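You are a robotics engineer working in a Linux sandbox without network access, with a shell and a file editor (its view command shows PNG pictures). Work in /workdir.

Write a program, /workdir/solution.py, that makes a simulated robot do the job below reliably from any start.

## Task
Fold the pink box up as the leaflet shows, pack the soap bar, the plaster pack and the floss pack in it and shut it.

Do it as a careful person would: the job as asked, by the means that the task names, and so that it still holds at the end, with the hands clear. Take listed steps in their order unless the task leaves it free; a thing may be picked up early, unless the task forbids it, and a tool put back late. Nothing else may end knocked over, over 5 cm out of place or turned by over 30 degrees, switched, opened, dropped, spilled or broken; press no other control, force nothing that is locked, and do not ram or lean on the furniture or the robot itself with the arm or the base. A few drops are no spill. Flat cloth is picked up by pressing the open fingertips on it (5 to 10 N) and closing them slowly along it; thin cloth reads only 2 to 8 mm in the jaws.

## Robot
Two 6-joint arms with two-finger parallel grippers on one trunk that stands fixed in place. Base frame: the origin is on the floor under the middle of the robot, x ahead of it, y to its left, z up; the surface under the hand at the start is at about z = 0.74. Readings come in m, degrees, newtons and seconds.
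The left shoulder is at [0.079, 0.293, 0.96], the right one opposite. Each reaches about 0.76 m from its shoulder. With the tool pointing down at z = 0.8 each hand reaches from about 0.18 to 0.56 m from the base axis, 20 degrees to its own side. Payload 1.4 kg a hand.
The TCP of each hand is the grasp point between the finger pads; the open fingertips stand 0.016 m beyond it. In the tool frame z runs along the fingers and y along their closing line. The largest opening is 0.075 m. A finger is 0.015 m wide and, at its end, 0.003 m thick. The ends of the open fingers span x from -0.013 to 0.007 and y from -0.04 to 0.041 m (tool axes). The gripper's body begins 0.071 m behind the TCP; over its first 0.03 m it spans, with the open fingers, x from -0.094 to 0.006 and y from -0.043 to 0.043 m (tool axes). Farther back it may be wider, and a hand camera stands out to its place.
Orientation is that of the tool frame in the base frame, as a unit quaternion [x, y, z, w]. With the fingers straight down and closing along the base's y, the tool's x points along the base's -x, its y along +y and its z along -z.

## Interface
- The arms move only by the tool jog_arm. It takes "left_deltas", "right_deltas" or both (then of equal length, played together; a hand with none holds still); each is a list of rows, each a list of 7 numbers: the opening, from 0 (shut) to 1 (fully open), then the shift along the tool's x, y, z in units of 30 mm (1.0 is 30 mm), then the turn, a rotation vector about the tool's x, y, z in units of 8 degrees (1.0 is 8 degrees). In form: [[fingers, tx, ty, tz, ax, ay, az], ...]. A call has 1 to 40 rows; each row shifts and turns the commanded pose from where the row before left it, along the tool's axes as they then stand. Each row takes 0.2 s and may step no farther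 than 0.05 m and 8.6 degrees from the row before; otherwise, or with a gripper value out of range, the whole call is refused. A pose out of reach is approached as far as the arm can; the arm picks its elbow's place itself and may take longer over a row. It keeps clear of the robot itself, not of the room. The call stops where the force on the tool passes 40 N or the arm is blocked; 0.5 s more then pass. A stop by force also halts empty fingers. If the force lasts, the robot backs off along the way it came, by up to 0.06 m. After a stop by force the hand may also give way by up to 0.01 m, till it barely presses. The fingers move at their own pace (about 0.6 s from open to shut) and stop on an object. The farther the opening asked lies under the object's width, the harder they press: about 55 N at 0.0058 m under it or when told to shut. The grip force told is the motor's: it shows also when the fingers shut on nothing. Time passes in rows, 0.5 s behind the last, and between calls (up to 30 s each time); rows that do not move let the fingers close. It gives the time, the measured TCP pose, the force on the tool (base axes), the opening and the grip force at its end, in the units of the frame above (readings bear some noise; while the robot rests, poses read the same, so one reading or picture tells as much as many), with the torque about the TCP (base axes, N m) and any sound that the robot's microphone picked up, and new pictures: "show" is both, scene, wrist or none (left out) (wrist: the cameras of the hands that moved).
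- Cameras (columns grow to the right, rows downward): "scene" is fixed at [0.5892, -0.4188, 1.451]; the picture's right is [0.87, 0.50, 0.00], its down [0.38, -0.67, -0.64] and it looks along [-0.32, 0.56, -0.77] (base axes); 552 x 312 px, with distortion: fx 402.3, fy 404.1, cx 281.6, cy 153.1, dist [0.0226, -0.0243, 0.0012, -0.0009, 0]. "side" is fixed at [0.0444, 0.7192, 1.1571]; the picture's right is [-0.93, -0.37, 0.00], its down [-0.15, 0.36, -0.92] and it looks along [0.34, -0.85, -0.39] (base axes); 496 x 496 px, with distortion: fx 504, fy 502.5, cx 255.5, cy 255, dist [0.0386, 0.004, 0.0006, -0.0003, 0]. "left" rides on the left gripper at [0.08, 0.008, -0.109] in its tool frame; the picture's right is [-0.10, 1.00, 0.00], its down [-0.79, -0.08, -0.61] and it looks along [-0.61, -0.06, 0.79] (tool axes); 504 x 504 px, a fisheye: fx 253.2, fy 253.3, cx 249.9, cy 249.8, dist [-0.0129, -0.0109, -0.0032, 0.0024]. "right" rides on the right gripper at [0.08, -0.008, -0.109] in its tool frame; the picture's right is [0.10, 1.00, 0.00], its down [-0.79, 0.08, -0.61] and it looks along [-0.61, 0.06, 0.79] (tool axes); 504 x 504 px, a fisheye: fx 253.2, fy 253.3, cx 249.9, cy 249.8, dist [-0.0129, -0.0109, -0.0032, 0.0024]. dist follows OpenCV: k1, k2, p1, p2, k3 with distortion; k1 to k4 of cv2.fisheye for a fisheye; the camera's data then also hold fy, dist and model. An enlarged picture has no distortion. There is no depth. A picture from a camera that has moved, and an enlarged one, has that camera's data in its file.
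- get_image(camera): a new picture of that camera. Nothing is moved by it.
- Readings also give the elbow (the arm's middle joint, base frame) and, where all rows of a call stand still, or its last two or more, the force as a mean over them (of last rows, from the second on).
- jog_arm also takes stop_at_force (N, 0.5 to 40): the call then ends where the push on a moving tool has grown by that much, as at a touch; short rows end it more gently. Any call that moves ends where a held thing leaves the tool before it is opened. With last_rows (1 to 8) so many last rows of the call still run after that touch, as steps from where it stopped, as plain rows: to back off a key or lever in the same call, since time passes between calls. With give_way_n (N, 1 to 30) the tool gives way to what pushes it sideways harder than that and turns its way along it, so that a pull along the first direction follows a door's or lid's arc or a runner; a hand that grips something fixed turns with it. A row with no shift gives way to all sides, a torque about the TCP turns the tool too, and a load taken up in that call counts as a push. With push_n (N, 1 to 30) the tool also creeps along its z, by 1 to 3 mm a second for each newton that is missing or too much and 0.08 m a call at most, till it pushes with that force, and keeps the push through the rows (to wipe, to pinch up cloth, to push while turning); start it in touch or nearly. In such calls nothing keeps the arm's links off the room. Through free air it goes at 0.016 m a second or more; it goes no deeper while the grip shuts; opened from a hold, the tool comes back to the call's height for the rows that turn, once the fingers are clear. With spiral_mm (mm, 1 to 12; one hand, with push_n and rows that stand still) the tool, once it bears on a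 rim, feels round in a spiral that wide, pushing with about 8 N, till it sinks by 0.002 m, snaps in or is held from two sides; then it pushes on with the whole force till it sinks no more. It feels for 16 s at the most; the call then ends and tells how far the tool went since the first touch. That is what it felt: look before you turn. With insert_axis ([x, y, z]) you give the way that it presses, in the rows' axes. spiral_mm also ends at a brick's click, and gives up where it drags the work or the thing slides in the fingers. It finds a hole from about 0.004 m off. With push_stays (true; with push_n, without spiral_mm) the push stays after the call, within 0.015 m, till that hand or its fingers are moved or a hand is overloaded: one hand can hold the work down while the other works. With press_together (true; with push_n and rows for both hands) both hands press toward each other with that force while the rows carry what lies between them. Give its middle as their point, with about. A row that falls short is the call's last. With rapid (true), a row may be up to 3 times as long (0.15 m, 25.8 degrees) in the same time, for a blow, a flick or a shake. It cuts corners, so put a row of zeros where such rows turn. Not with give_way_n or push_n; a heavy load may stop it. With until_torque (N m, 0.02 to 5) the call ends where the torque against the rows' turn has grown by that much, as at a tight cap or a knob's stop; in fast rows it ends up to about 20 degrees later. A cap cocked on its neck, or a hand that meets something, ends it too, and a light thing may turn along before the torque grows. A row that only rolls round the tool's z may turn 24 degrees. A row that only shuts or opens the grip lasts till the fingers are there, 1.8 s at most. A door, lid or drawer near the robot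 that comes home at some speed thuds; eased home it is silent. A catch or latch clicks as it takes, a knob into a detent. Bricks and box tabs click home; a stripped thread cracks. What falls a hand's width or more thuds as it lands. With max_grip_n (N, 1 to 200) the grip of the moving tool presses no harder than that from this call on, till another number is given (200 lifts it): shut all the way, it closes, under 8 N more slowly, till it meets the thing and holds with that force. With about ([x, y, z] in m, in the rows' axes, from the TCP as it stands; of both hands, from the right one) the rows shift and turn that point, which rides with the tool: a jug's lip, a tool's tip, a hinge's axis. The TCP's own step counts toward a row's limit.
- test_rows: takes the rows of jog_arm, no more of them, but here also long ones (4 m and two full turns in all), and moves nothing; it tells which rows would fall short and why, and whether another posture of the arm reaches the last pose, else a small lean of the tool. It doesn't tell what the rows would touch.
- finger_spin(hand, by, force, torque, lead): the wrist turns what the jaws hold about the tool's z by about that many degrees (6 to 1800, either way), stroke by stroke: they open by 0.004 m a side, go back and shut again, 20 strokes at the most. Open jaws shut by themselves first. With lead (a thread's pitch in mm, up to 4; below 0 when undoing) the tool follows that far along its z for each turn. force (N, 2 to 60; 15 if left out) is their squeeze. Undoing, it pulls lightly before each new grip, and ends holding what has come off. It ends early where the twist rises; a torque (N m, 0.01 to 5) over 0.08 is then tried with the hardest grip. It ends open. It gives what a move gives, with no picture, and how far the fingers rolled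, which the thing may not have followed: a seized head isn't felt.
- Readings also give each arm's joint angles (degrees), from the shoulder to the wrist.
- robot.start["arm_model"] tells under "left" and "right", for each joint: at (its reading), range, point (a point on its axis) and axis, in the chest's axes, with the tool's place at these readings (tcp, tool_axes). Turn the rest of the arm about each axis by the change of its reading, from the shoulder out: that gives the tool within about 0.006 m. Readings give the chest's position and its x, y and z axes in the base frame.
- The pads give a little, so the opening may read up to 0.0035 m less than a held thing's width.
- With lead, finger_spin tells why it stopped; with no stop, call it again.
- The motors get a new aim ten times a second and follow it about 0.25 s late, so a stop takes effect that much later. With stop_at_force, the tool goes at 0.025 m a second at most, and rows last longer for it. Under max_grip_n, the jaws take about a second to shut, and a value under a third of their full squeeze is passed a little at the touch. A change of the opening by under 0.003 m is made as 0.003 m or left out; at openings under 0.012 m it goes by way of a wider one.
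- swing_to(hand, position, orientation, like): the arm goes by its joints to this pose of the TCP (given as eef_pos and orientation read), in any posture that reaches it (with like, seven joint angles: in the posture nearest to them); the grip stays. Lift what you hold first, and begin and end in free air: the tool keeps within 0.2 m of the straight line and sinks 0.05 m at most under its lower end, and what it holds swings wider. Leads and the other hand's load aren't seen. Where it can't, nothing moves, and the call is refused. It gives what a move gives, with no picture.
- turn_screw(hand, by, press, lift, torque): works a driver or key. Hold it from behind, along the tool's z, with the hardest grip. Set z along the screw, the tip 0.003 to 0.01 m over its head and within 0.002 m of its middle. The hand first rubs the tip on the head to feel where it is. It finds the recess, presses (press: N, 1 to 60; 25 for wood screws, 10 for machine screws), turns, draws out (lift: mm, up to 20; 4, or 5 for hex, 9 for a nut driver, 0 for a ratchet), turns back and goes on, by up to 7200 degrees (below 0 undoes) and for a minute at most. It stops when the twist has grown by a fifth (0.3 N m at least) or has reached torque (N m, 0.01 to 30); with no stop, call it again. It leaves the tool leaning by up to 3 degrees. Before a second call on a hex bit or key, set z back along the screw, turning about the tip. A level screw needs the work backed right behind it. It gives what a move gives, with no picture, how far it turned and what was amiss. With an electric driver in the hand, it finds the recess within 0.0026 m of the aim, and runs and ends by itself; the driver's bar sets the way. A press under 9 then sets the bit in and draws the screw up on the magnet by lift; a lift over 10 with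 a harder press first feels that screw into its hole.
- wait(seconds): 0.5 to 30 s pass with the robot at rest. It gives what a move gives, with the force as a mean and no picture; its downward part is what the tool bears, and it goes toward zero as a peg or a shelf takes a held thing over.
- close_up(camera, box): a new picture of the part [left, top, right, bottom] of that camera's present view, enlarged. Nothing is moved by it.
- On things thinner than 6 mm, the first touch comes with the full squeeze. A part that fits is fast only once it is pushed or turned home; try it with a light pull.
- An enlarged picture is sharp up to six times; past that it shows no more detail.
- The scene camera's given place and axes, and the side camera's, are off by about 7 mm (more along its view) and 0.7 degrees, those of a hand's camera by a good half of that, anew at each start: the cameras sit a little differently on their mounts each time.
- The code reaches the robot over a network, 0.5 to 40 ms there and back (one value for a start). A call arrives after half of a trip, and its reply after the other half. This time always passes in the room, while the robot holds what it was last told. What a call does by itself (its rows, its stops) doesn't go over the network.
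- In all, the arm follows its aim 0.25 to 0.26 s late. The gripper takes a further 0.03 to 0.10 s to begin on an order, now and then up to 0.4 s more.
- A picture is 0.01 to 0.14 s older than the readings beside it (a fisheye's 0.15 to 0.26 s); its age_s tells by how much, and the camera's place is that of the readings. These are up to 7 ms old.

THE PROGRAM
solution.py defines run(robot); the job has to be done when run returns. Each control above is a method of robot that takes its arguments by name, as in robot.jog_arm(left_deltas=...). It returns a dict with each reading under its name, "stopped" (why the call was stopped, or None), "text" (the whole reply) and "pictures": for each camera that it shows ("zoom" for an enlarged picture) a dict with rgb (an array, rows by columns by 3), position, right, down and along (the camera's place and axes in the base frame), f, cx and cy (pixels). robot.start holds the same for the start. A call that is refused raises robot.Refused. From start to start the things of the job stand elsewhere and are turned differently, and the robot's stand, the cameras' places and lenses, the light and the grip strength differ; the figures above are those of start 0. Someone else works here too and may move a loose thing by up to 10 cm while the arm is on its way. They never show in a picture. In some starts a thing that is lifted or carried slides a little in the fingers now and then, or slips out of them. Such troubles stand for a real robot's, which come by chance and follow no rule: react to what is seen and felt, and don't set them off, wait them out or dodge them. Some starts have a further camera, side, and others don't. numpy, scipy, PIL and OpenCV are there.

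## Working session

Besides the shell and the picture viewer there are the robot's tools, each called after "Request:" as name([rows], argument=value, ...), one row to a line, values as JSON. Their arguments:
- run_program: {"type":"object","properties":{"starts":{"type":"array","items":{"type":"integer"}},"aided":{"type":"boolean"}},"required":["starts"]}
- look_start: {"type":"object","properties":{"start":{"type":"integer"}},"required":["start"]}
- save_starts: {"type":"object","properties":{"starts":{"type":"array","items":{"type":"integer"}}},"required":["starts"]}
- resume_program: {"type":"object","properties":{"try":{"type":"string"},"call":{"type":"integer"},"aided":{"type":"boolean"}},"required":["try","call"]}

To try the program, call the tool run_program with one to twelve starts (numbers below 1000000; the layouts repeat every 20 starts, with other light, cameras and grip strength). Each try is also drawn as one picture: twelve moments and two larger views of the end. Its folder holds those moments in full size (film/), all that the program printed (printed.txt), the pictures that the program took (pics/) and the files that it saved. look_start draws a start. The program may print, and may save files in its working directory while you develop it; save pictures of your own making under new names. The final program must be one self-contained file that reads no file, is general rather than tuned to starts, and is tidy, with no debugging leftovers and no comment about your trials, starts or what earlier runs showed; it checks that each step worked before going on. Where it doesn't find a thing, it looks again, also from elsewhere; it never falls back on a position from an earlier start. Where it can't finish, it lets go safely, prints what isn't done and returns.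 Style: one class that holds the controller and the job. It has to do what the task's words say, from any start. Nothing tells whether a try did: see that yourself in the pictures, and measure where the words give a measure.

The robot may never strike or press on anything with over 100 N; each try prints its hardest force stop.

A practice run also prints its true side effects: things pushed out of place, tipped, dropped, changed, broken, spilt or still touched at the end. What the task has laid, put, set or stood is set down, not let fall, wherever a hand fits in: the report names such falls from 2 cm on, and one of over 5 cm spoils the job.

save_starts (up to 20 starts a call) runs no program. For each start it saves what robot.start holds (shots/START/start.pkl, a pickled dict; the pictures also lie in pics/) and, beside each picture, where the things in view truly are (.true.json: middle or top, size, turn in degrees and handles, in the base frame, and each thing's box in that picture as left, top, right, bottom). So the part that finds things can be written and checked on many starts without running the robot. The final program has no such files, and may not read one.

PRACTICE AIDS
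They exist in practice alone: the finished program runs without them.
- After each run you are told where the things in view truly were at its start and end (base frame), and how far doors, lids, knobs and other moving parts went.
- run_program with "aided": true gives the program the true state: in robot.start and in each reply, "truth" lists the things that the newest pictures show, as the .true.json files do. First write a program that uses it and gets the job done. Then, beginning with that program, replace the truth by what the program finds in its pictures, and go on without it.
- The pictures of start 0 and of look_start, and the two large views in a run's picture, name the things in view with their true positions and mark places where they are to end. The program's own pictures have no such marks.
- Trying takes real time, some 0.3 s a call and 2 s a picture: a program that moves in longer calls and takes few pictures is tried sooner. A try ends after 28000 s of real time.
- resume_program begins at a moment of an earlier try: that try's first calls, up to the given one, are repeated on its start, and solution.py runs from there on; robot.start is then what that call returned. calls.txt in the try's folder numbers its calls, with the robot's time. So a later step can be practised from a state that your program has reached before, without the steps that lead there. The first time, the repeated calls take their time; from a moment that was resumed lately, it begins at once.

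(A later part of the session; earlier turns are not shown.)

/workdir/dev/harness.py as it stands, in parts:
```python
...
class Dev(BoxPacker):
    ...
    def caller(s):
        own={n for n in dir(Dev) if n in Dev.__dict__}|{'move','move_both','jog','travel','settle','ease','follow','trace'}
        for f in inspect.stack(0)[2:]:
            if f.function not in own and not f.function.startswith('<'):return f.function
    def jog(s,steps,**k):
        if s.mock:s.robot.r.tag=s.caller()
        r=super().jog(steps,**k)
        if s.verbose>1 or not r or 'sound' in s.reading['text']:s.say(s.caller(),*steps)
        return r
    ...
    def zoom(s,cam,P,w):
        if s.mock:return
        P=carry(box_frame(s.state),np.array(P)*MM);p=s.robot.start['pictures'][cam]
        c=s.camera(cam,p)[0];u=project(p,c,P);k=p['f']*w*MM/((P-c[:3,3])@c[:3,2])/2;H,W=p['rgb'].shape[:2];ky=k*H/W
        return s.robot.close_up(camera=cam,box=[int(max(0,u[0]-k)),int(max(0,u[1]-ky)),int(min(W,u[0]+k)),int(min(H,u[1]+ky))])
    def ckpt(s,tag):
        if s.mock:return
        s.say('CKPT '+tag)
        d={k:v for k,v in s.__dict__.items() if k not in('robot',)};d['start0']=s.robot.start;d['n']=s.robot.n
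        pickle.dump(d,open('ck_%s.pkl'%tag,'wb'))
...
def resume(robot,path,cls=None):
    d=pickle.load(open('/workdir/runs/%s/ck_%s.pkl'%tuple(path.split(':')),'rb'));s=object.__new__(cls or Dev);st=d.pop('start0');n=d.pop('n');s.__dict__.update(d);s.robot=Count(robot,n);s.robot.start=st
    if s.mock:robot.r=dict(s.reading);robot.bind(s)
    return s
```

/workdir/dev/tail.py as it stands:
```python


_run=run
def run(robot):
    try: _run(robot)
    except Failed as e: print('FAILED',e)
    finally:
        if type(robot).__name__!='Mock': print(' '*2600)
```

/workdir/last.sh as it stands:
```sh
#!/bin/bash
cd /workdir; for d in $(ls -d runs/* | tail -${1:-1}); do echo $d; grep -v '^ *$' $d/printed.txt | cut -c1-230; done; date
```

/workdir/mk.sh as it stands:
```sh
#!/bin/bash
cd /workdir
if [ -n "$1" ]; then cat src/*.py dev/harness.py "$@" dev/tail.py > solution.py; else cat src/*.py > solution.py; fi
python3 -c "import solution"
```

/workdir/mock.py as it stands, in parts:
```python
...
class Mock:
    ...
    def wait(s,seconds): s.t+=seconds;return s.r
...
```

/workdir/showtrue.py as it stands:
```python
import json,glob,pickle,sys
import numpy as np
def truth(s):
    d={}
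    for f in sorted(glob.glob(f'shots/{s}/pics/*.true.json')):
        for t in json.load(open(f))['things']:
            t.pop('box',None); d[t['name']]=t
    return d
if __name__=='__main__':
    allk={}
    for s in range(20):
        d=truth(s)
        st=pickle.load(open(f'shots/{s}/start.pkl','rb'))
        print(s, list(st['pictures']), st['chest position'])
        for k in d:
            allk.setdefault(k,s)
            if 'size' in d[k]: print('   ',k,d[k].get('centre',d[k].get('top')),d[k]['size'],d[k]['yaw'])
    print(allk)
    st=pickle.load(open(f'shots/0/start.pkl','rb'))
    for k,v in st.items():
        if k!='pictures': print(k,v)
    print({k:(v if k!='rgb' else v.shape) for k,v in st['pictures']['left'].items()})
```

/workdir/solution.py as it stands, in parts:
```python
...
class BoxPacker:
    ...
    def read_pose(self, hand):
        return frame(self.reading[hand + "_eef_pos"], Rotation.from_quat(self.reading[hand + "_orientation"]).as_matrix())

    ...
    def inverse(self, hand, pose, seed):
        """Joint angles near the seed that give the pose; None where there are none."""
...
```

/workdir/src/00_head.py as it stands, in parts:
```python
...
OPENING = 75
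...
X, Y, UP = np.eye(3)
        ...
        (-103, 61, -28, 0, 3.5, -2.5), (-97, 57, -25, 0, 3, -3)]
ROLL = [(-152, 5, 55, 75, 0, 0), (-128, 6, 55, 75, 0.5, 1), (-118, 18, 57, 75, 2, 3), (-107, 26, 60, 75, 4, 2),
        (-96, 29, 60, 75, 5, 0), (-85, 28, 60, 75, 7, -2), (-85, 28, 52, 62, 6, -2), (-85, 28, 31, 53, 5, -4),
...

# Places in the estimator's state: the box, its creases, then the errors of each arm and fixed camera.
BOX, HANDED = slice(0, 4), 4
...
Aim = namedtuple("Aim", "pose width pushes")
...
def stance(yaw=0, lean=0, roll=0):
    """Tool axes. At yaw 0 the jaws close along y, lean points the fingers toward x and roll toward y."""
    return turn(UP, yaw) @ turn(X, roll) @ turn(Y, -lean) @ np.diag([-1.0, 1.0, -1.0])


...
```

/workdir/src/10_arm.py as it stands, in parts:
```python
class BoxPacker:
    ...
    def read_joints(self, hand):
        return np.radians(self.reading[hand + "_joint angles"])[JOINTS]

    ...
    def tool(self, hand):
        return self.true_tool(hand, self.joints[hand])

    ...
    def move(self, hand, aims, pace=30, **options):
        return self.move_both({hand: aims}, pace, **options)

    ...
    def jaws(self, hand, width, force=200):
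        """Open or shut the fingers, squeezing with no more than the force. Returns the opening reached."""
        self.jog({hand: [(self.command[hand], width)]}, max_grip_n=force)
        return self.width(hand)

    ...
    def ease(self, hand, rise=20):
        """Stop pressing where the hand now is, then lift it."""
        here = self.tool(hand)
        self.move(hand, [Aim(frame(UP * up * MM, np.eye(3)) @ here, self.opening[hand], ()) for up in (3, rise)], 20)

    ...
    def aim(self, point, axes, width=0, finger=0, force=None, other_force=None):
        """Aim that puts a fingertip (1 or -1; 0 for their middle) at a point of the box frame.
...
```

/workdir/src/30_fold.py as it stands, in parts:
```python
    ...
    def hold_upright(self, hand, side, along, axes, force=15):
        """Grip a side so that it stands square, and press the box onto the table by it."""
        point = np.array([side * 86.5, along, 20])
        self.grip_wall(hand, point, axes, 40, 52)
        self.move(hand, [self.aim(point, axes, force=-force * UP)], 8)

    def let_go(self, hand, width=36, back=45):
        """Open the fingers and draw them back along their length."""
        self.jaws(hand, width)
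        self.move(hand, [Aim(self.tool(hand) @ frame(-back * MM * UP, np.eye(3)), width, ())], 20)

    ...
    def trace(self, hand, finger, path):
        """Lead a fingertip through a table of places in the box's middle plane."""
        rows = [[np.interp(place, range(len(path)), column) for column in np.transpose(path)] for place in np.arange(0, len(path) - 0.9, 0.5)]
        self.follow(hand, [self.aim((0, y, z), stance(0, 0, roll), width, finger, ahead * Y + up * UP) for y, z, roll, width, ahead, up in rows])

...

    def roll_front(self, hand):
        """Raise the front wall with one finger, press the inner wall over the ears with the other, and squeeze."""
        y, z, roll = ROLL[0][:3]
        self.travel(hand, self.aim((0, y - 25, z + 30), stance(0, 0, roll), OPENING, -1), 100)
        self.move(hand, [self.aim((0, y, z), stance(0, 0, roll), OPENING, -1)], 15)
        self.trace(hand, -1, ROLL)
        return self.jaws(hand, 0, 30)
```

```bash
cd /workdir && ./last.sh
```

```text
runs/026_start5
371.3 #193 roll_front: R[  -0.2 -177.5   37.7] w75.1 F[-1  0  2] box(368 -33 -2.0 t0) FS88 NS79 ff90 nf96 fb83 nb89 FW13 WT5 IW56
372.6 #194 roll_front: R[   2.6 -154.9    6.9] w75.1 F[ 0  0 -1] box(368 -33 -2.0 t0) FS88 NS79 ff90 nf96 fb83 nb89 FW13 WT5 IW56
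373.3 #195 roll_front: R[   2.6 -155.1    6.8] w75.1 F[0 0 1] box(368 -33 -2.0 t0) FS88 NS79 ff90 nf96 fb83 nb89 FW13 WT5 IW56
374.5 #196 roll_front: R[  -3.  -138.1    6.6] w75.1 F[ 1 -1 -1] box(368 -33 -2.0 t0) FS88 NS79 ff90 nf96 fb83 nb89 FW13 WT5 IW56
375.7 #197 roll_front: R[  -0.4 -125.7    7.4] w75.1 F[ 0 -1  0] box(368 -33 -2.0 t0) FS88 NS79 ff90 nf96 fb83 nb89 FW13 WT5 IW56
376.8 #198 roll_front: R[  -0.2 -122.    12.1] w75.1 F[ 0 -2 -1] box(368 -33 -2.0 t0) FS88 NS79 ff90 nf96 fb83 nb89 FW19 WT5 IW56
378.1 #199 roll_front: R[  -0.  -116.8   21.1] w75.1 F[ 1 -1 -2] box(368 -32 -2.0 t1) FS89 NS79 ff90 nf96 fb83 nb89 FW28 WT5 IW56
378.9 #200 roll_front: R[  -1.3 -112.6   22. ] w75.1 F[-1 -3  0] box(368 -32 -2.0 t1) FS89 NS79 ff90 nf96 fb83 nb89 FW30 WT5 IW56
379.8 #201 roll_front: R[  -0.9 -107.2   24. ] w75.1 F[ 1 -3 -2] box(368 -32 -2.0 t4) FS92 NS79 ff90 nf96 fb83 nb89 FW32 WT5 IW56 BW1
380.5 #202 roll_front: R[  -2.1 -101.7   21.8] w75.1 F[ 2 -4 -3] box(368 -31 -3.0 t5) FS92 NS79 ff90 nf96 fb83 nb89 FW33 WT5 IW56 BW2
381.5 #203 roll_front: R[ -2.6 -99.2  21.7] w75.1 F[ 0 -4 -4] box(368 -31 -3.0 t5) FS92 NS79 ff90 nf96 fb83 nb89 FW34 WT5 IW56 BW2
382.4 #204 roll_front: R[ -4.  -94.   20.5] w75.1 F[ 1 -4 -5] box(367 -29 -3.0 t5) FS92 NS79 ff90 nf96 fb83 nb89 FW35 WT5 IW56 BW2
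383.3 #205 roll_front: R[ -4.9 -89.9  21. ] w75.1 F[-2 -7 -3] box(367 -27 -4.0 t5) FS92 NS79 ff90 nf96 fb83 nb89 FW37 WT5 IW56 BW2
384.6 #206 roll_front: R[ -5.5 -87.8  23.3] w68.4 F[ 0 -5 -6] box(366 -25 -4.0 t6) FS92 NS79 ff90 nf96 fb83 nb89 FW43 WT5 IW56 BW2
385.8 #207 roll_front: R[ -4.6 -86.8  24.8] w62.2 F[-1 -4 -6] box(367 -25 -4.0 t6) FS92 NS79 ff90 nf96 fb83 nb89 FW47 WT5 IW56 BW2
387.3 #208 roll_front: R[ -2.7 -85.5  26.1] w57.3 F[-1 -4 -5] box(367 -26 -4.0 t6) FS92 NS79 ff90 nf96 fb83 nb89 FW55 WT5 IW56 BW2
388.2 #209 roll_front: R[ -1.5 -83.6  27.3] w54.4 F[-1 -2 -4] box(367 -26 -3.0 t5) FS92 NS79 ff90 nf96 fb83 nb89 FW63 WT5 IW56 BW2
389.7 #210 roll_front: R[  1.  -83.1  29.8] w48.1 F[-1 -3 -2] box(368 -26 -3.0 t5) FS92 NS79 ff90 nf96 fb83 nb89 FW68 WT5 IW56 BW1
390.6 #211 roll_front: R[  1.1 -82.5  29.7] w45.5 F[-3 -2 -1] box(368 -26 -3.0 t5) FS92 NS79 ff90 nf96 fb83 nb89 FW72 WT5 IW56 BW1
391.9 #212 roll_front: R[  1.5 -82.   29.9] w40.7 F[-3 -2 -1] box(368 -26 -3.0 t5) FS92 NS79 ff90 nf96 fb83 nb89 FW76 WT4 IW56 BW1
392.8 #213 roll_front: R[  4.2 -83.2  27.5] w37.7 F[ 0 -1  0] box(368 -26 -3.0 t2) FS89 NS79 ff90 nf96 fb83 nb89 FW78 WT4 IW53
394.2 #214 roll_front: R[  3.  -86.3  25.6] w30.7 F[-1 -1  0] box(367 -26 -3.0 t0) FS87 NS79 ff90 nf96 fb83 nb89 FW76 WT3 IW45
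395.2 #215 roll_front: R[  3.8 -85.7  23.6] w25.2 F[-1 -2  1] box(367 -26 -3.0 t0) FS87 NS79 ff90 nf96 fb83 nb89 FW77 WT3 IW43
396.1 #216 roll_front: R[  3.8 -88.2  23.6] w20.0 F[ 1 -2  2] box(367 -26 -3.0 t0) FS87 NS79 ff90 nf96 fb83 nb89 FW75 WT2 IW41
397.3 #217 roll_front: R[  5.4 -89.4  27.1] w16.3 F[ 0 -1 -1] box(368 -28 -3.0 t0) FS87 NS79 ff88 nf96 fb83 nb89 FW76 WT2 IW34 stopped in row 1 (right hand): the held thing left the tool; the commanded pose is now the measured one
399.4 #218 jaws: R[  5.4 -79.8  27.1] w4.4 F[ 1 -1  1] box(367 -30 -3.0 t0) FS87 NS79 ff90 nf96 fb83 nb89 FW90 WT-3 IW11
399.4 #219 CKPT squeezed: box(367 -30 -3.0 t0) FS87 NS79 ff90 nf96 fb83 nb89 FW90 WT-3 IW11
400.3 #220 jaws: R[  3.9 -95.8  25.5] w29.6 F[0 0 0] box(367 -30 -3.0 t0) FS87 NS79 ff90 nf96 fb83 nb89 FW72 WT3 IW31
401.5 #221 let_go: R[  0.3 -97.4  80.6] w29.6 F[ 0 -1  0] box(366 -29 -3.0 t0) FS87 NS79 ff90 nf96 fb83 nb89 FW63 WT3 IW37
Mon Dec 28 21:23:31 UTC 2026
```

```bash
cd /workdir && python3 - <<'E'
p='src/00_head.py';s=open(p).read()
a=s.index('ROLL = [');b=s.index('# Places in the estimator')
s=s[:a]+'''RAISE = [(-152, 5, 55, 0, 0, 0), (-131, 6, 55, 0, 0.5, 1), (-121, 21, 55, 0, 2, 3), (-110, 33, 55, 0, 3.5, 3),
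         (-99, 39, 55, 0, 4, 1.5), (-87, 40, 55, 0, 4, 0)]
ROLL = [(-122, 42, 60, 75, 0, 0), (-107, 35, 60, 75, 2, 0), (-96, 35, 60, 75, 4, 0), (-85, 34, 60, 75, 6, -2), (-85, 32, 50, 58, 6, -3),
        (-85, 32, 28, 51, 5, -4), (-85, 31, 14, 43, 4, -6), (-85, 29, 1, 36, 3, -6), (-85, 22, 0, 26, 2, -6), (-85, 17, 0, 17, 1, -4)]

'''+s[b:]
open(p,'w').write(s)
p='src/30_fold.py';s=open(p).read()
a=s.index('    def roll_front')
s=s[:a]+'''    def raise_front(self, hand):
        """Get under the front wall and push it upright, so that its crease sets."""
        y, z, roll = RAISE[0][:3]
        self.move(hand, [self.aim((0, y - 15, z + up), stance(0, 0, roll)) for up in (60, 3)])
        self.trace(hand, 0, RAISE)
        self.wait(2)
        self.move(hand, [self.aim((0, y, 38), stance(0, 0, roll)) for y in (-110, -140)], 10)

    def roll_front(self, hand):
        """Keep the front wall up with one finger, press the inner wall over the ears with the other, and squeeze."""
        y, z, roll = ROLL[0][:3]
        self.move(hand, [self.aim((0, y - 20, z + 10), stance(0, 0, roll), OPENING, -1)])
        self.trace(hand, -1, ROLL)
        return self.jaws(hand, 0, 30)
'''
open(p,'w').write(s)
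p='dev/harness.py';s=open(p).read()
s=s.replace('''        r=super().jog(steps,**k)
''','''        q0={h:s.read_joints(h) for h in steps};r=super().jog(steps,**k)
        if not s.mock:
            with open('jogs.pkl','ab') as f:pickle.dump(dict(n=s.robot.n,who=s.caller(),ok=r,q0=q0,steps=steps,reading={k:v for k,v in s.reading.items() if k not in('pictures','text','truth')}),f)
''')
open(p,'w').write(s)
E
cat > dev/a2.py <<'E'
def run(robot):
    s=resume(robot,'023_start5:hooked');s.verbose=2;s.finger=-1
    s.raise_front('right');s.ease('left');s.hold_upright('left',1,25,stance(-90,30,-2),20);s.ckpt('held')
    s.roll_front('right');s.zoom('right',(0,-80,20),200);s.ckpt('squeezed');s.let_go('right',30,60)
E
./mk.sh dev/a2.py; python3 mock.py 5
```

```text
start 5
  near: t=10 raise_front: inner wall / rightmid-1 -8
  near: t=17 run: table / leftmid1 -22
  near: t=17 run: plate / leftcam 8
  near: t=17 run: near back ear / leftbody -11
  near: t=17 run: back wall / leftmid-1 -8
  near: t=17 run: lid / leftmid1 -2
  near: t=17 run: base / leftmid-1 -0
  near: t=32 roll_front: inner wall / rightroot-1 -12
  near: t=37 roll_front: hands / rightbody 3
  near: t=41 jaws: hands / rightbody 10
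  near: t=41 jaws: far front ear / rightmid-1 2
  near: t=42 let_go: hands / leftroot-1 9
  mock time 44
```

Request:
resume_program(try="023_start5", call=186, aided=true)

```text
start 5: the program ran to its end; ended at 413 s after 44 calls; force stops 0; side effects: postbox front is still touched; postbox roll is still touched; postbox inner is still touched; postbox right side is still touched; picture: runs/027_start5/film.png
truly, at the start (base frame, m): pink box middle [0.329, -0.015, 0.741], turned 7.0 degrees; soap bar middle [0.549, 0.208, 0.75], turned 98.0 degrees; pink box inside top [0.329, -0.014, 0.743], turned 7.0 degrees; plaster pack middle [0.529, 0.059, 0.749], turned -75.0 degrees; floss pack middle [0.548, -0.097, 0.749], turned -102.0 degrees; pink box front wall middle [0.342, -0.121, 0.741], turned to -0.0 degrees (shut 90.0, open 0.0); pink box wall top middle [0.345, -0.149, 0.741], turned to -0.0 degrees (shut 90.0, open 0.0); pink box inner wall middle [0.349, -0.176, 0.741], turned to 0.0 degrees (shut 90.0, open 0.0); pink box left front ear middle [0.232, -0.136, 0.741], turned to -0.0 degrees (shut 90.0, open 0.0); pink box left side middle [0.219, -0.029, 0.741], turned to 0.0 degrees (shut 90.0, open 0.0); pink box right front ear middle [0.452, -0.109, 0.741], turned to -0.0 degrees (shut 90.0, open 0.0); pink box right side middle [0.439, -0.002, 0.741], turned to 0.0 degrees (shut 90.0, open 0.0); pink box back wall middle [0.316, 0.09, 0.741], turned to -0.0 degrees (shut 90.0, open 0.0); pink box lid middle [0.304, 0.19, 0.741], turned to 0.0 degrees (shut 90.0, open 0.0); pink box left back ear middle [0.206, 0.076, 0.741], turned to 0.0 degrees (shut 90.0, open 0.0); pink box left lid wing middle [0.203, 0.181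, 0.741], turned to 0.0 degrees (shut 90.0, open 0.0)
truly, at the end (base frame, m): pink box middle [0.37, -0.044, 0.764], turned -3.0 degrees; soap bar middle [0.549, 0.208, 0.75], turned 98.0 degrees; pink box inside top [0.37, -0.042, 0.765], turned -3.0 degrees; plaster pack middle [0.529, 0.059, 0.749], turned -75.0 degrees; floss pack middle [0.548, -0.097, 0.749], turned -102.0 degrees; pink box inner wall middle [0.369, -0.112, 0.841], turned to 91.9 degrees (shut 90.0, open 0.0); pink box wall top middle [0.368, -0.135, 0.833], turned to 1.0 degrees (shut 90.0, open 0.0); pink box front wall middle [0.368, -0.129, 0.806], turned to 64.6 degrees (shut 90.0, open 0.0); pink box right side middle [0.458, -0.042, 0.786], turned to 88.6 degrees (shut 90.0, open 0.0); pink box right back ear middle [0.434, 0.038, 0.769], turned to 83.4 degrees (shut 90.0, open 0.0); pink box right front ear middle [0.426, -0.117, 0.805], turned to 90.5 degrees (shut 90.0, open 0.0); pink box left front ear middle [0.306, -0.11, 0.811], turned to 91.5 degrees (shut 90.0, open 0.0); pink box back wall middle [0.374, 0.06, 0.745], turned to 9.9 degrees (shut 90.0, open 0.0); pink box left side middle [0.28, -0.034, 0.79], turned to 79.6 degrees (shut 90.0, open 0.0); pink box left back ear middle [0.311, 0.042, 0.777], turned to 89.3 degrees (shut 90.0, open 0.0); pink box right lid wing middle [0.48, 0.16, 0.742], turned to 1.3 degrees (shut 90.0, open 0.0)
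truly, parts that move: pink box front wall turns from 90 (shut) to 0 (open) degrees: -0 at the start, -0 to 79.6 on the way, 64.6 at the end; pink box wall top turns from 90 (shut) to 0 (open) degrees: -0 at the start, -1.6 to 9.3 on the way, 1 at the end; pink box inner wall turns from 90 (shut) to 0 (open) degrees: 0 at the start, 0 to 100 on the way, 91.9 at the end; pink box left front ear turns from 90 (shut) to 0 (open) degrees: -0 at the start, -0 to 96.5 on the way, 91.5 at the end; pink box left side turns from 90 (shut) to 0 (open) degrees: 0 at the start, 0 to 80.8 on the way, 79.6 at the end; pink box right front ear turns from 90 (shut) to 0 (open) degrees: -0 at the start, -0 to 90.6 on the way, 90.5 at the end; pink box right side turns from 90 (shut) to 0 (open) degrees: 0 at the start, 0 to 88.7 on the way, 88.6 at the end; pink box back wall turns from 90 (shut) to 0 (open) degrees: -0 at the start, -0.3 to 9.9 on the way, 9.9 at the end
```

```bash
cd /workdir && ./last.sh
```

```text
runs/027_start5
357.2 #187 raise_front: R[  -0.4 -167.2    7.2] w0.0 F[0 0 2] box(369 -32 -1.0 t0) FS72 NS80 ff91 nf96 fb83 nb89 FW14 WT5 IW56
358.3 #188 raise_front: R[  -1.4 -152.6    3. ] w0.0 F[ 1 -2  0] box(369 -32 -1.0 t0) FS72 NS80 ff91 nf96 fb83 nb89 FW14 WT5 IW56
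359.4 #189 raise_front: R[  -1.1 -141.1    8.1] w0.0 F[0 0 0] box(369 -32 -1.0 t0) FS72 NS80 ff91 nf96 fb83 nb89 FW14 WT5 IW56
360.4 #190 raise_front: R[   0.2 -130.5    9.7] w0.0 F[-2  0  1] box(369 -32 -1.0 t0) FS72 NS80 ff91 nf96 fb83 nb89 FW14 WT5 IW56
361.5 #191 raise_front: R[   0.7 -127.5   15.4] w0.0 F[ 0 -3 -1] box(369 -32 -1.0 t0) FS72 NS80 ff91 nf96 fb83 nb89 FW20 WT5 IW56
362.6 #192 raise_front: R[   1.3 -121.2   23.5] w0.0 F[-2 -5  0] box(369 -32 -1.0 t0) FS72 NS80 ff91 nf96 fb83 nb89 FW32 WT5 IW56
363.6 #193 raise_front: R[   1.3 -114.4   28.2] w0.0 F[ 0 -4 -1] box(369 -32 -1.0 t0) FS72 NS80 ff91 nf96 fb83 nb89 FW40 WT5 IW56
364.5 #194 raise_front: R[   1.5 -106.1   32.2] w0.0 F[ 1 -3 -2] box(369 -32 -1.0 t0) FS72 NS80 ff91 nf96 fb83 nb89 FW51 WT5 IW56
365.3 #195 raise_front: R[   0.4 -103.9   34.1] w0.0 F[-2 -2 -2] box(369 -32 -1.0 t0) FS72 NS80 ff91 nf96 fb83 nb89 FW55 WT5 IW56
366.0 #196 raise_front: R[  1.  -99.9  36.8] w0.0 F[ 2 -4 -4] box(369 -32 -1.0 t0) FS72 NS80 ff91 nf96 fb83 nb89 FW62 WT5 IW56
366.7 #197 raise_front: R[  0.8 -93.4  39.1] w0.0 F[ 0 -3  1] box(369 -32 -1.0 t0) FS72 NS80 ff91 nf96 fb83 nb89 FW72 WT5 IW56
367.5 #198 raise_front: R[ -1.2 -87.7  38.8] w0.0 F[ 1 -4 -1] box(369 -32 -1.0 t0) FS72 NS80 ff91 nf96 fb83 nb89 FW80 WT5 IW56
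372.1 #200 raise_front: R[  -0.5 -141.5   37.6] w0.0 F[-1  0  0] box(369 -32 -1.0 t0) FS72 NS80 ff91 nf96 fb83 nb89 FW42 WT5 IW56
374.1 #201 run: L[-9.  42.2 14.2] w0.0 F[2 0 0] box(369 -32 -1.0 t0) FS72 NS80 ff91 nf96 fb83 nb89 FW42 WT5 IW56
378.3 #202 grip_wall: L[61.4 43.6 58.3] w52.2 F[-2  1  0] box(369 -32 -1.0 t0) FS72 NS80 ff91 nf96 fb83 nb89 FW42 WT5 IW56
379.4 #203 grip_wall: L[58.5 24.7 22.1] w52.2 F[-1  2  1] box(369 -32 -1.0 t0) FS72 NS80 ff91 nf96 fb83 nb89 FW42 WT5 IW56
380.1 #204 grip_wall: L[60.6 25.5 21.1] w52.2 F[-1  1 -1] box(369 -32 -1.0 t0) FS72 NS80 ff91 nf96 fb83 nb89 FW42 WT5 IW56
383.0 #205 jaws: L[85.5 24.  20.9] w2.2 F[0 0 1] box(368 -31 -2.0 t0) FS88 NS79 ff91 nf96 fb83 nb89 FW41 WT5 IW56
386.5 #206 hold_upright: L[81.1 25.3 14.6] w2.2 F[ 1 -1 20] box(368 -31 -2.0 t0) FS88 NS79 ff91 nf96 fb83 nb89 FW41 WT5 IW56
386.5 #206 CKPT held: box(368 -31 -2.0 t0) FS88 NS79 ff91 nf96 fb83 nb89 FW41 WT5 IW56
387.5 #207 roll_front: R[   1.1 -144.3   50.8] w75.1 F[ 2 -1 -1] box(368 -31 -2.0 t0) FS88 NS79 ff91 nf96 fb83 nb89 FW41 WT5 IW56
388.8 #208 roll_front: R[   1.5 -123.2   43.2] w75.1 F[ 0 -1  0] box(368 -31 -2.0 t0) FS88 NS79 ff91 nf96 fb83 nb89 FW41 WT5 IW56
389.7 #209 roll_front: R[  -0.3 -115.5   42.1] w74.7 F[ 0 -3  2] box(368 -31 -2.0 t0) FS88 NS79 ff91 nf96 fb83 nb89 FW47 WT5 IW56
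390.7 #210 roll_front: R[   0.1 -104.7   49.1] w74.7 F[ 0 -5  6] box(368 -31 -2.0 t0) FS88 NS79 ff91 nf96 fb83 nb89 FW61 WT4 IW56
391.6 #211 roll_front: R[ -2.  -94.2  30.3] w75.1 F[ 0 -2  0] box(368 -31 -2.0 t0) FS88 NS79 ff91 nf96 fb83 nb89 FW63 WT4 IW56
392.6 #212 roll_front: R[ -2.  -93.3  29.5] w75.1 F[-2 -2  0] box(368 -31 -2.0 t0) FS88 NS79 ff91 nf96 fb83 nb89 FW64 WT4 IW56
393.4 #213 roll_front: R[ -1.7 -90.3  29.2] w75.1 F[ 0 -1 -2] box(368 -31 -2.0 t0) FS88 NS79 ff91 nf96 fb83 nb89 FW68 WT4 IW56
394.3 #214 roll_front: R[ -1.5 -86.   27.9] w75.1 F[-1 -2 -2] box(368 -31 -2.0 t0) FS88 NS79 ff91 nf96 fb83 nb89 FW75 WT4 IW56
395.6 #215 roll_front: R[ -1.6 -85.5  28.1] w67.3 F[ 0 -3 -2] box(368 -31 -2.0 t0) FS88 NS79 ff91 nf96 fb83 nb89 FW76 WT4 IW56
397.0 #216 roll_front: R[ -2.7 -93.3  24.2] w56.2 F[ 0 -1 -1] box(368 -30 -3.0 t0) FS88 NS79 ff90 nf96 fb83 nb89 FW56 WT6 IW75 stopped in row 1 (right hand): the held thing left the tool; the commanded pose is now the measured one
399.0 #217 roll_front: R[ -3.  -83.4  28.8] w54.8 F[ 2 -4  0] box(368 -25 -3.0 t1) FS88 NS79 ff90 nf96 fb83 nb89 FW65 WT6 IW76
400.7 #218 roll_front: R[ -5.6 -88.6  29.5] w50.3 F[ 1 -1  0] box(370 -24 -2.0 t0) FS87 NS79 ff90 nf96 fb83 nb89 FW61 WT7 IW81 stopped in row 2 (right hand): the held thing left the tool; the commanded pose is now the measured one
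402.4 #219 roll_front: R[  0.2 -79.2  34.5] w47.7 F[-1 -2  0] box(373 -20 -2.0 t1) FS89 NS79 ff90 nf96 fb83 nb89 FW69 WT3 IW82
403.3 #220 roll_front: R[  1.5 -79.9  33.7] w46.6 F[-2 -2  0] box(374 -21 -2.0 t1) FS88 NS79 ff90 nf96 fb83 nb89 FW72 WT-2 IW90
404.3 #221 roll_front: R[  2.1 -81.7  32.6] w46.2 F[-3 -2  0] box(375 -21 -2.0 t0) FS88 NS79 ff90 nf96 fb83 nb89 FW71 WT2 IW93
405.2 #222 roll_front: R[  2.8 -83.9  32.2] w46.2 F[-3 -2  2] box(375 -21 -2.0 t0) FS88 NS79 ff90 nf96 fb83 nb89 FW71 WT6 IW94
406.4 #223 roll_front: R[  3.2 -89.6  29.6] w46.2 F[2 0 8] box(376 -21 -2.0 t0) FS88 NS79 ff90 nf96 fb83 nb89 FW65 WT9 IW98
407.3 #224 roll_front: R[  3.2 -90.7  28.8] w46.2 F[-1 -1  7] box(375 -21 -2.0 t0) FS88 NS79 ff90 nf95 fb83 nb89 FW64 WT9 IW98
408.2 #225 roll_front: R[  3.6 -92.   28. ] w46.2 F[ 0  0 10] box(375 -21 -2.0 t0) FS88 NS80 ff90 nf94 fb83 nb89 FW63 WT9 IW99
409.2 #226 roll_front: R[  4.5 -94.1  27. ] w46.2 F[ 1 -1 15] box(375 -21 -2.0 t0) FS88 NS80 ff90 nf92 fb83 nb89 FW62 WT9 IW99
410.4 #227 jaws: R[  4.2 -94.3  26.6] w46.2 F[ 0  0 12] box(376 -21 -2.0 t0) FS88 NS80 ff90 nf92 fb83 nb89 FW61 WT9 IW100
410.4 #228 CKPT squeezed: box(376 -21 -2.0 t0) FS88 NS80 ff90 nf92 fb83 nb89 FW61 WT9 IW100
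411.4 #229 jaws: R[  4.4 -95.   26.4] w46.2 F[-3 -1 12] box(376 -21 -2.0 t0) FS88 NS81 ff90 nf91 fb83 nb89 FW61 WT9 IW100
412.9 #230 let_go: R[  -0.6 -100.5   74.2] w46.2 F[ 2  0 -6] box(370 -44 -3.0 t13) FS89 NS80 ff90 nf92 fb83 nb89 FW65 WT1 IW92 BW10 fw1
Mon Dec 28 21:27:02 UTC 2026
```

```bash
cd /workdir && python3 - <<'E'
p='src/00_head.py';s=open(p).read()
a=s.index('ROLL = [');b=s.index('# Places in the estimator')
s=s[:a]+'''ROLL = [(-135, 58, 15, 45, 0, 0), (-117, 60, 15, 45, 2, 0), (-97, 68, 10, 45, 3, 0), (-77, 69, 5, 45, 3.5, -1), (-60, 66, 0, 45, 4, -3),
        (-52, 58, 0, 45, 3.5, -6), (-50, 48, 0, 45, 2.5, -8), (-52, 38, 0, 45, 1.5, -10), (-55, 30, 0, 36, 0.5, -10)]

'''+s[b:]
open(p,'w').write(s)
E
cat > dev/a2.py <<'E'
def run(robot):
    s=resume(robot,'027_start5:held');s.verbose=2;s.finger=1;h='right'
    A=lambda y,z,roll,w,fy,fz:s.aim((0,y,z),stance(0,0,roll),w,1,fy*Y+fz*UP)
    s.move(h,[A(-150,60,15,45,0,0)])
    for r in ROLL:s.move(h,[A(*r)],6)
    s.ckpt('down')
    for r in [(-58,24,0,27,0,-10),(-64,19,0,20,0,-8)]:s.move(h,[A(*r)],6)
    s.jaws(h,0,30);s.zoom('right',(0,-80,20),200);s.ckpt('squeezed');s.move(h,[Aim(s.tool(h),0,())]);s.let_go('right',30,60)
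E
./mk.sh dev/a2.py; python3 mock.py 5
```

```text
start 5
  near: t=9 run: hands / rightroot1 3
  near: t=15 jaws: hands / leftroot1 7
  near: t=13 jaws: far front ear / rightmid-1 1
  near: t=14 run: far front ear / rightmid-1 1
  near: t=15 let_go: hands / leftroot1 7
  mock time 17
```

Request:
resume_program(try="027_start5", call=206, aided=true)

```text
start 5: the program ran to its end; ended at 412 s after 17 calls; force stops 0; side effects: postbox right side is still touched; picture: runs/028_start5/film.png
truly, at the start (base frame, m): pink box middle [0.329, -0.015, 0.741], turned 7.0 degrees; soap bar middle [0.549, 0.208, 0.75], turned 98.0 degrees; pink box inside top [0.329, -0.014, 0.743], turned 7.0 degrees; plaster pack middle [0.529, 0.059, 0.749], turned -75.0 degrees; floss pack middle [0.548, -0.097, 0.749], turned -102.0 degrees; pink box front wall middle [0.342, -0.121, 0.741], turned to -0.0 degrees (shut 90.0, open 0.0); pink box wall top middle [0.345, -0.149, 0.741], turned to -0.0 degrees (shut 90.0, open 0.0); pink box inner wall middle [0.349, -0.176, 0.741], turned to 0.0 degrees (shut 90.0, open 0.0); pink box left front ear middle [0.232, -0.136, 0.741], turned to -0.0 degrees (shut 90.0, open 0.0); pink box left side middle [0.219, -0.029, 0.741], turned to 0.0 degrees (shut 90.0, open 0.0); pink box right front ear middle [0.452, -0.109, 0.741], turned to -0.0 degrees (shut 90.0, open 0.0); pink box right side middle [0.439, -0.002, 0.741], turned to 0.0 degrees (shut 90.0, open 0.0); pink box back wall middle [0.316, 0.09, 0.741], turned to -0.0 degrees (shut 90.0, open 0.0); pink box lid middle [0.304, 0.19, 0.741], turned to 0.0 degrees (shut 90.0, open 0.0); pink box left back ear middle [0.206, 0.076, 0.741], turned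 to 0.0 degrees (shut 90.0, open 0.0); pink box left lid wing middle [0.203, 0.181, 0.741], turned to 0.0 degrees (shut 90.0, open 0.0)
truly, at the end (base frame, m): pink box middle [0.368, -0.031, 0.741], turned -2.0 degrees; soap bar middle [0.549, 0.208, 0.75], turned 98.0 degrees; pink box inside top [0.368, -0.029, 0.743], turned -2.0 degrees; plaster pack middle [0.529, 0.059, 0.749], turned -75.0 degrees; floss pack middle [0.548, -0.097, 0.749], turned -102.0 degrees; pink box right side middle [0.456, -0.034, 0.766], turned to 87.5 degrees (shut 90.0, open 0.0); pink box right back ear middle [0.431, 0.048, 0.767], turned to 83.4 degrees (shut 90.0, open 0.0); pink box inner wall middle [0.363, -0.156, 0.78], turned to 92.3 degrees (shut 90.0, open 0.0); pink box right front ear middle [0.424, -0.116, 0.767], turned to 80.0 degrees (shut 90.0, open 0.0); pink box front wall middle [0.364, -0.136, 0.749], turned to 16.8 degrees (shut 90.0, open 0.0); pink box wall top middle [0.363, -0.163, 0.757], turned to 4.9 degrees (shut 90.0, open 0.0); pink box left front ear middle [0.303, -0.111, 0.771], turned to 82.0 degrees (shut 90.0, open 0.0); pink box back wall middle [0.372, 0.075, 0.741], turned to 0.0 degrees (shut 90.0, open 0.0); pink box left side middle [0.277, -0.027, 0.766], turned to 79.6 degrees (shut 90.0, open 0.0); pink box left back ear middle [0.307, 0.05, 0.771], turned to 89.3 degrees (shut 90.0, open 0.0); pink box right lid wing middle [0.477, 0.176, 0.742], turned to 0.0 degrees (shut 90.0, open 0.0)
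truly, parts that move: pink box front wall turns from 90 (shut) to 0 (open) degrees: -0 at the start, -0.1 to 79.6 on the way, 16.8 at the end; pink box wall top turns from 90 (shut) to 0 (open) degrees: -0 at the start, -0 to 11.6 on the way, 4.9 at the end; pink box inner wall turns from 90 (shut) to 0 (open) degrees: 0 at the start, 0 to 155.3 on the way, 92.3 at the end; pink box left front ear turns from 90 (shut) to 0 (open) degrees: -0 at the start, -0 to 96.5 on the way, 82 at the end; pink box left side turns from 90 (shut) to 0 (open) degrees: 0 at the start, 0 to 81.3 on the way, 79.6 at the end; pink box right front ear turns from 90 (shut) to 0 (open) degrees: -0 at the start, -0 to 90.6 on the way, 80 at the end; pink box right side turns from 90 (shut) to 0 (open) degrees: 0 at the start, 0 to 88 on the way, 87.5 at the end; pink box back wall turns from 90 (shut) to 0 (open) degrees: -0 at the start, -0.2 to -0 on the way, 0 at the end
```

```bash
cd /workdir && ./last.sh
```

```text
runs/028_start5
388.2 #207 run: R[  -0.5 -151.3   59.5] w44.8 F[2 0 1] box(368 -31 -2.0 t0) FS88 NS79 ff91 nf96 fb83 nb89 FW41 WT5 IW56
389.4 #208 run: R[  -0.5 -135.3   60.3] w44.8 F[ 0 -2  0] box(368 -31 -2.0 t0) FS88 NS79 ff91 nf96 fb83 nb89 FW41 WT5 IW56
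390.9 #209 run: R[   0.1 -110.8   64.6] w44.8 F[ 0 -1  0] box(368 -31 -2.0 t0) FS88 NS79 ff91 nf96 fb83 nb89 FW46 WT5 IW62
392.5 #210 run: R[  1.8 -85.5  73.7] w44.8 F[ 0 -2  0] box(368 -31 -2.0 t0) FS88 NS79 ff91 nf96 fb83 nb89 FW64 WT6 IW63
394.0 #211 run: R[  3.3 -62.6  73.2] w44.8 F[ 0 -1  2] box(368 -31 -2.0 t0) FS88 NS79 ff91 nf96 fb83 nb89 FW73 WT7 IW72
395.4 #212 run: R[  5.  -42.4  67.1] w44.8 F[-1 -2  2] box(368 -31 -2.0 t0) FS88 NS79 ff91 nf96 fb83 nb89 FW63 WT7 IW73
396.5 #213 run: R[  5.4 -43.   56.6] w44.8 F[ 1 -2  3] box(368 -31 -2.0 t0) FS88 NS79 ff91 nf96 fb83 nb89 FW58 WT10 IW96
397.6 #214 run: R[  4.7 -59.5  43.5] w45.1 F[ 0 -3  5] box(368 -31 -2.0 t0) FS88 NS81 ff91 nf75 fb83 nb89 FW36 WT11 IW103
399.0 #215 run: R[  3.8 -71.7  23.3] w45.1 F[ 0 -4  4] box(368 -31 -2.0 t0) FS88 NS80 ff91 nf79 fb83 nb89 FW12 WT12 IW119
400.4 #216 run: R[  3.6 -81.7  12.4] w36.6 F[ 0 -2  3] box(368 -31 -2.0 t0) FS88 NS80 ff83 nf82 fb83 nb89 WT11 IW129
400.4 #216 CKPT down: box(368 -31 -2.0 t0) FS88 NS80 ff83 nf82 fb83 nb89 WT11 IW129
401.9 #217 run: R[  2.9 -85.2   9.7] w27.4 F[ 0 -2  4] box(368 -31 -2.0 t0) FS88 NS80 ff79 nf82 fb83 nb89 WT10 IW147
402.6 #218 run: R[  2.8 -86.6  10.4] w22.6 F[ 1 -1  6] box(368 -31 -2.0 t0) FS88 NS80 ff79 nf82 fb83 nb89 WT6 IW152
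408.8 #219 jaws: R[  3.6 -88.8  11.9] w16.6 F[3 1 7] box(368 -31 -2.0 t0) FS87 NS80 ff79 nf82 fb83 nb89 WT5 IW155
408.8 #220 CKPT squeezed: box(368 -31 -2.0 t0) FS87 NS80 ff79 nf82 fb83 nb89 WT5 IW155
410.1 #221 run: R[  3.3 -91.5  18.6] w2.6 F[-2  4  3] box(368 -31 -2.0 t0) FS87 NS80 ff80 nf82 fb83 nb89 WT6 IW154
411.1 #222 jaws: R[  3.5 -77.9  17.2] w30.0 F[-1  0  2] box(368 -31 -2.0 t0) FS88 NS80 ff80 nf82 fb83 nb89 WT7 IW145
412.4 #223 let_go: R[  3.8 -74.4  75.4] w30.0 F[ 1  0 -1] box(368 -31 -2.0 t0) FS88 NS80 ff80 nf82 fb83 nb89 FW17 WT5 IW92
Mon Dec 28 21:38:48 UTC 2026
```

```bash
cd /workdir && cat > dev/fric.py <<'E'
import pickle,sys,numpy as np
sys.path.insert(0,'/workdir')
import solution as S
def load(p):
    o=[]
    with open(p,'rb') as f:
        while True:
            try:o.append(pickle.load(f))
            except EOFError:return o
if __name__=='__main__':
    d=pickle.load(open('runs/027_start5/ck_held.pkl','rb'));s=object.__new__(S.BoxPacker);s.__dict__.update(d)
    np.set_printoptions(precision=2,suppress=True,linewidth=200)
    for run in sys.argv[1:]:
        for j in load(f'runs/{run}/jogs.pkl'):
            for h,st in j['steps'].items():
                s.reading=j['reading'];q=s.inverse(h,s.read_pose(h),s.read_joints(h));qc=s.inverse(h,st[-1][0],q)
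                qp=s.inverse(h,st[-2][0],q) if len(st)>1 else j['q0'][h]
                print(j['n'],j['who'][:8],h[0],'err',np.degrees(qc-q),'move',np.degrees(q-j['q0'][h]).round(1),np.round(j['reading'][h+'_force']),((st[-1][0][:3,3]-s.read_pose(h)[:3,3])*1000).round(1))
E
python3 dev/fric.py 027_start5 028_start5 | grep -E '^(187|188|189|190|200|201|202|203|204|205|207|208|223|230) '
```

```text
187 raise_fr r err [-0.16 -0.05  0.14 -0.26 -0.4  -0.02] move [-31.3  18.7  14.  -28.9 -68.4 -37.3] [0. 0. 2.] [ 0.5 -0.2  0.6]
188 raise_fr r err [-0.09 -0.22  0.1  -0.21 -0.45  0.03] move [ 2.4 -0.   1.7 -5.  -0.4  4.1] [ 1. -2. -0.] [1.1 0.2 1.7]
189 raise_fr r err [ 0.21  0.19 -0.6   0.44 -0.4  -0.2 ] move [ 1.6 -1.2  1.6 -3.3 -1.   3.5] [ 0. -0. -0.] [1.7 1.5 1.2]
190 raise_fr r err [ 0.29  0.26 -0.32 -0.23 -0.65  0.07] move [ 1.7 -0.3  0.5 -2.3 -0.4  2.9] [-2.  0.  1.] [1.3 2.6 0.6]
200 raise_fr r err [-0.03  0.51 -0.3   0.09 -0.8   0.16] move [ -8.7   1.6  -4.3  15.    0.7 -15. ] [-1.  0. -0.] [0.4 1.3 0.1]
201 run l err [ 0.24 -0.37 -0.32  0.29  0.08  0.14] move [-0.3 -3.2 -0.1  3.7 -0.1 -0.2] [ 2. -0. -0.] [ 0.8 -2.7  3.5]
202 grip_wal l err [-0.19  0.53 -0.3   0.18 -0.21 -0.21] move [ -5.4  13.2 -40.7  40.1 -17.2 -98. ] [-2.  1. -0.] [ 0.5  1.  -2.9]
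203 grip_wal l err [-0.12  0.43 -0.48  0.08 -0.05  0.09] move [ 2.1  5.3 -0.6 -5.4  0.4  2.2] [-1.  2.  1.] [ 1.6  0.  -1.3]
204 grip_wal l err [-0.1   0.53 -0.62  0.26 -0.02 -0.  ] move [-0.2  0.3 -0.4 -0.1 -0.  -0. ] [-1.  1. -1.] [ 1.4  0.  -1.7]
205 jaws l err [-0.05  0.31 -0.14 -0.09  0.46  0.06] move [-0.1  0.2 -0.4  0.3 -0.5 -0.1] [-0.  0.  1.] [ 1.3  1.2 -2.2]
207 roll_fro r err [ 0.26 -0.34  0.44 -0.52 -0.29  0.39] move [ 1.1 -5.2 -0.2  4.3 -5.7  2. ] [ 2. -1. -1.] [-0.9  2.   1.3]
208 roll_fro r err [ 0.13  0.3   0.15 -0.14 -0.21 -0.01] move [ 3.5  0.1  2.4 -8.9 -0.   7.1] [-0. -1.  0.] [-1.6  1.  -1.4]
223 roll_fro r err [-0.02  1.06  1.11 -2.96  1.55  0.27] move [-0.4 -0.1  0.9 -0.7  0.8 -0.4] [2. 0. 8.] [  3.9  -3.  -12.6]
230 let_go r err [ 0.25 -1.74 -0.51  0.99  0.63 -0.63] move [-0.9 -5.5 -3.1  9.8 -0.6  0.1] [ 2.  0. -6.] [ 2.5  0.5 12.3]
207 run r err [ 0.2   0.01 -0.18  0.09  0.09  0.  ] move [ 11.3 -14.   -1.6   9.6  39.2  14. ] [ 2. -0.  1.] [0.5 1.  0.5]
208 run r err [ 0.08  0.52 -0.21 -0.12  0.15 -0.06] move [ 2.6  0.1 -0.4 -0.7 -0.   2.6] [-0. -2. -0.] [ 0.4  0.  -2.3]
223 let_go r err [ 0.3  -0.63  0.57 -0.46 -0.15  0.16] move [ 0.5 -5.4 -5.7 11.7  0.1  0.7] [ 1.  0. -1.] [-1.3  2.1  1.5]
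```

```bash
cd /workdir && python3 - <<'E'
p='src/00_head.py';s=open(p).read()
a=s.index('ROLL = [');b=s.index('# Places in the estimator')
s=s[:a]+'''ROLL = [(-128, 22, 58, 75, 0, 0), (-112, 24, 58, 75, 1, 1), (-101, 32, 58, 75, 3, 1.5), (-90, 37, 58, 75, 3.5, 0), (-79, 37, 58, 75, 4, -1.5),
        (-79, 35, 52, 56, 4, -4), (-80, 35, 26, 46, 4, -5), (-80, 33, 11, 39, 4, -7), (-80, 30, 0, 33, 3, -7), (-81, 23, 0, 25, 2, -6), (-82, 17, 0, 17, 1, -4)]

'''+s[b:]
open(p,'w').write(s)
E
cat > dev/a2.py <<'E'
def run(robot):
    s=resume(robot,'027_start5:held');s.verbose=2;s.finger=-1
    s.roll_front('right');s.zoom('right',(0,-80,20),200);s.ckpt('squeezed');s.move('right',[Aim(s.tool('right'),0,())]);s.let_go('right',30,60)
E
./mk.sh dev/a2.py
```

```text
(no output)
```

Request:
resume_program(try="027_start5", call=206, aided=true)

```text
start 5: the program ran to its end; ended at 415 s after 27 calls; force stops 0; side effects: postbox right side is still touched; picture: runs/029_start5/film.png
truly, at the start (base frame, m): pink box middle [0.329, -0.015, 0.741], turned 7.0 degrees; soap bar middle [0.549, 0.208, 0.75], turned 98.0 degrees; pink box inside top [0.329, -0.014, 0.743], turned 7.0 degrees; plaster pack middle [0.529, 0.059, 0.749], turned -75.0 degrees; floss pack middle [0.548, -0.097, 0.749], turned -102.0 degrees; pink box front wall middle [0.342, -0.121, 0.741], turned to -0.0 degrees (shut 90.0, open 0.0); pink box wall top middle [0.345, -0.149, 0.741], turned to -0.0 degrees (shut 90.0, open 0.0); pink box inner wall middle [0.349, -0.176, 0.741], turned to 0.0 degrees (shut 90.0, open 0.0); pink box left front ear middle [0.232, -0.136, 0.741], turned to -0.0 degrees (shut 90.0, open 0.0); pink box left side middle [0.219, -0.029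, 0.741], turned to 0.0 degrees (shut 90.0, open 0.0); pink box right front ear middle [0.452, -0.109, 0.741], turned to -0.0 degrees (shut 90.0, open 0.0); pink box right side middle [0.439, -0.002, 0.741], turned to 0.0 degrees (shut 90.0, open 0.0); pink box back wall middle [0.316, 0.09, 0.741], turned to -0.0 degrees (shut 90.0, open 0.0); pink box lid middle [0.304, 0.19, 0.741], turned to 0.0 degrees (shut 90.0, open 0.0); pink box left back ear middle [0.206, 0.076, 0.741], turned to 0.0 degrees (shut 90.0, open 0.0); pink box left lid wing middle [0.203, 0.181, 0.741], turned to 0.0 degrees (shut 90.0, open 0.0)
truly, at the end (base frame, m): pink box middle [0.367, -0.033, 0.742], turned -2.0 degrees; soap bar middle [0.549, 0.208, 0.75], turned 98.0 degrees; pink box inside top [0.367, -0.031, 0.744], turned -2.0 degrees; plaster pack middle [0.529, 0.059, 0.749], turned -75.0 degrees; floss pack middle [0.548, -0.097, 0.749], turned -102.0 degrees; pink box right side middle [0.455, -0.036, 0.767], turned to 87.3 degrees (shut 90.0, open 0.0); pink box inner wall middle [0.363, -0.124, 0.801], turned to 72.6 degrees (shut 90.0, open 0.0); pink box right back ear middle [0.431, 0.047, 0.767], turned to 83.4 degrees (shut 90.0, open 0.0); pink box wall top middle [0.362, -0.145, 0.786], turned to 25.1 degrees (shut 90.0, open 0.0); pink box front wall middle [0.363, -0.129, 0.763], turned to 51.9 degrees (shut 90.0, open 0.0); pink box right front ear middle [0.422, -0.113, 0.769], turned to 89.6 degrees (shut 90.0, open 0.0); pink box left front ear middle [0.302, -0.109, 0.773], turned to 88.2 degrees (shut 90.0, open 0.0); pink box back wall middle [0.371, 0.074, 0.741], turned to 0.6 degrees (shut 90.0, open 0.0); pink box left side middle [0.276, -0.028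, 0.767], turned to 79.7 degrees (shut 90.0, open 0.0); pink box left back ear middle [0.306, 0.049, 0.771], turned to 89.3 degrees (shut 90.0, open 0.0); pink box right lid wing middle [0.477, 0.173, 0.742], turned to 0.2 degrees (shut 90.0, open 0.0)
truly, parts that move: pink box front wall turns from 90 (shut) to 0 (open) degrees: -0 at the start, -0 to 91.3 on the way, 51.9 at the end; pink box wall top turns from 90 (shut) to 0 (open) degrees: -0 at the start, -0 to 56.2 on the way, 25.1 at the end; pink box inner wall turns from 90 (shut) to 0 (open) degrees: 0 at the start, 0 to 125.8 on the way, 72.6 at the end; pink box left front ear turns from 90 (shut) to 0 (open) degrees: -0 at the start, -0 to 96.5 on the way, 88.2 at the end; pink box left side turns from 90 (shut) to 0 (open) degrees: 0 at the start, 0 to 87.5 on the way, 79.7 at the end; pink box right front ear turns from 90 (shut) to 0 (open) degrees: -0 at the start, -0 to 111.4 on the way, 89.6 at the end; pink box right side turns from 90 (shut) to 0 (open) degrees: 0 at the start, 0 to 88 on the way, 87.3 at the end; pink box back wall turns from 90 (shut) to 0 (open) degrees: -0 at the start, -0.1 to 0.7 on the way, 0.6 at the end
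```

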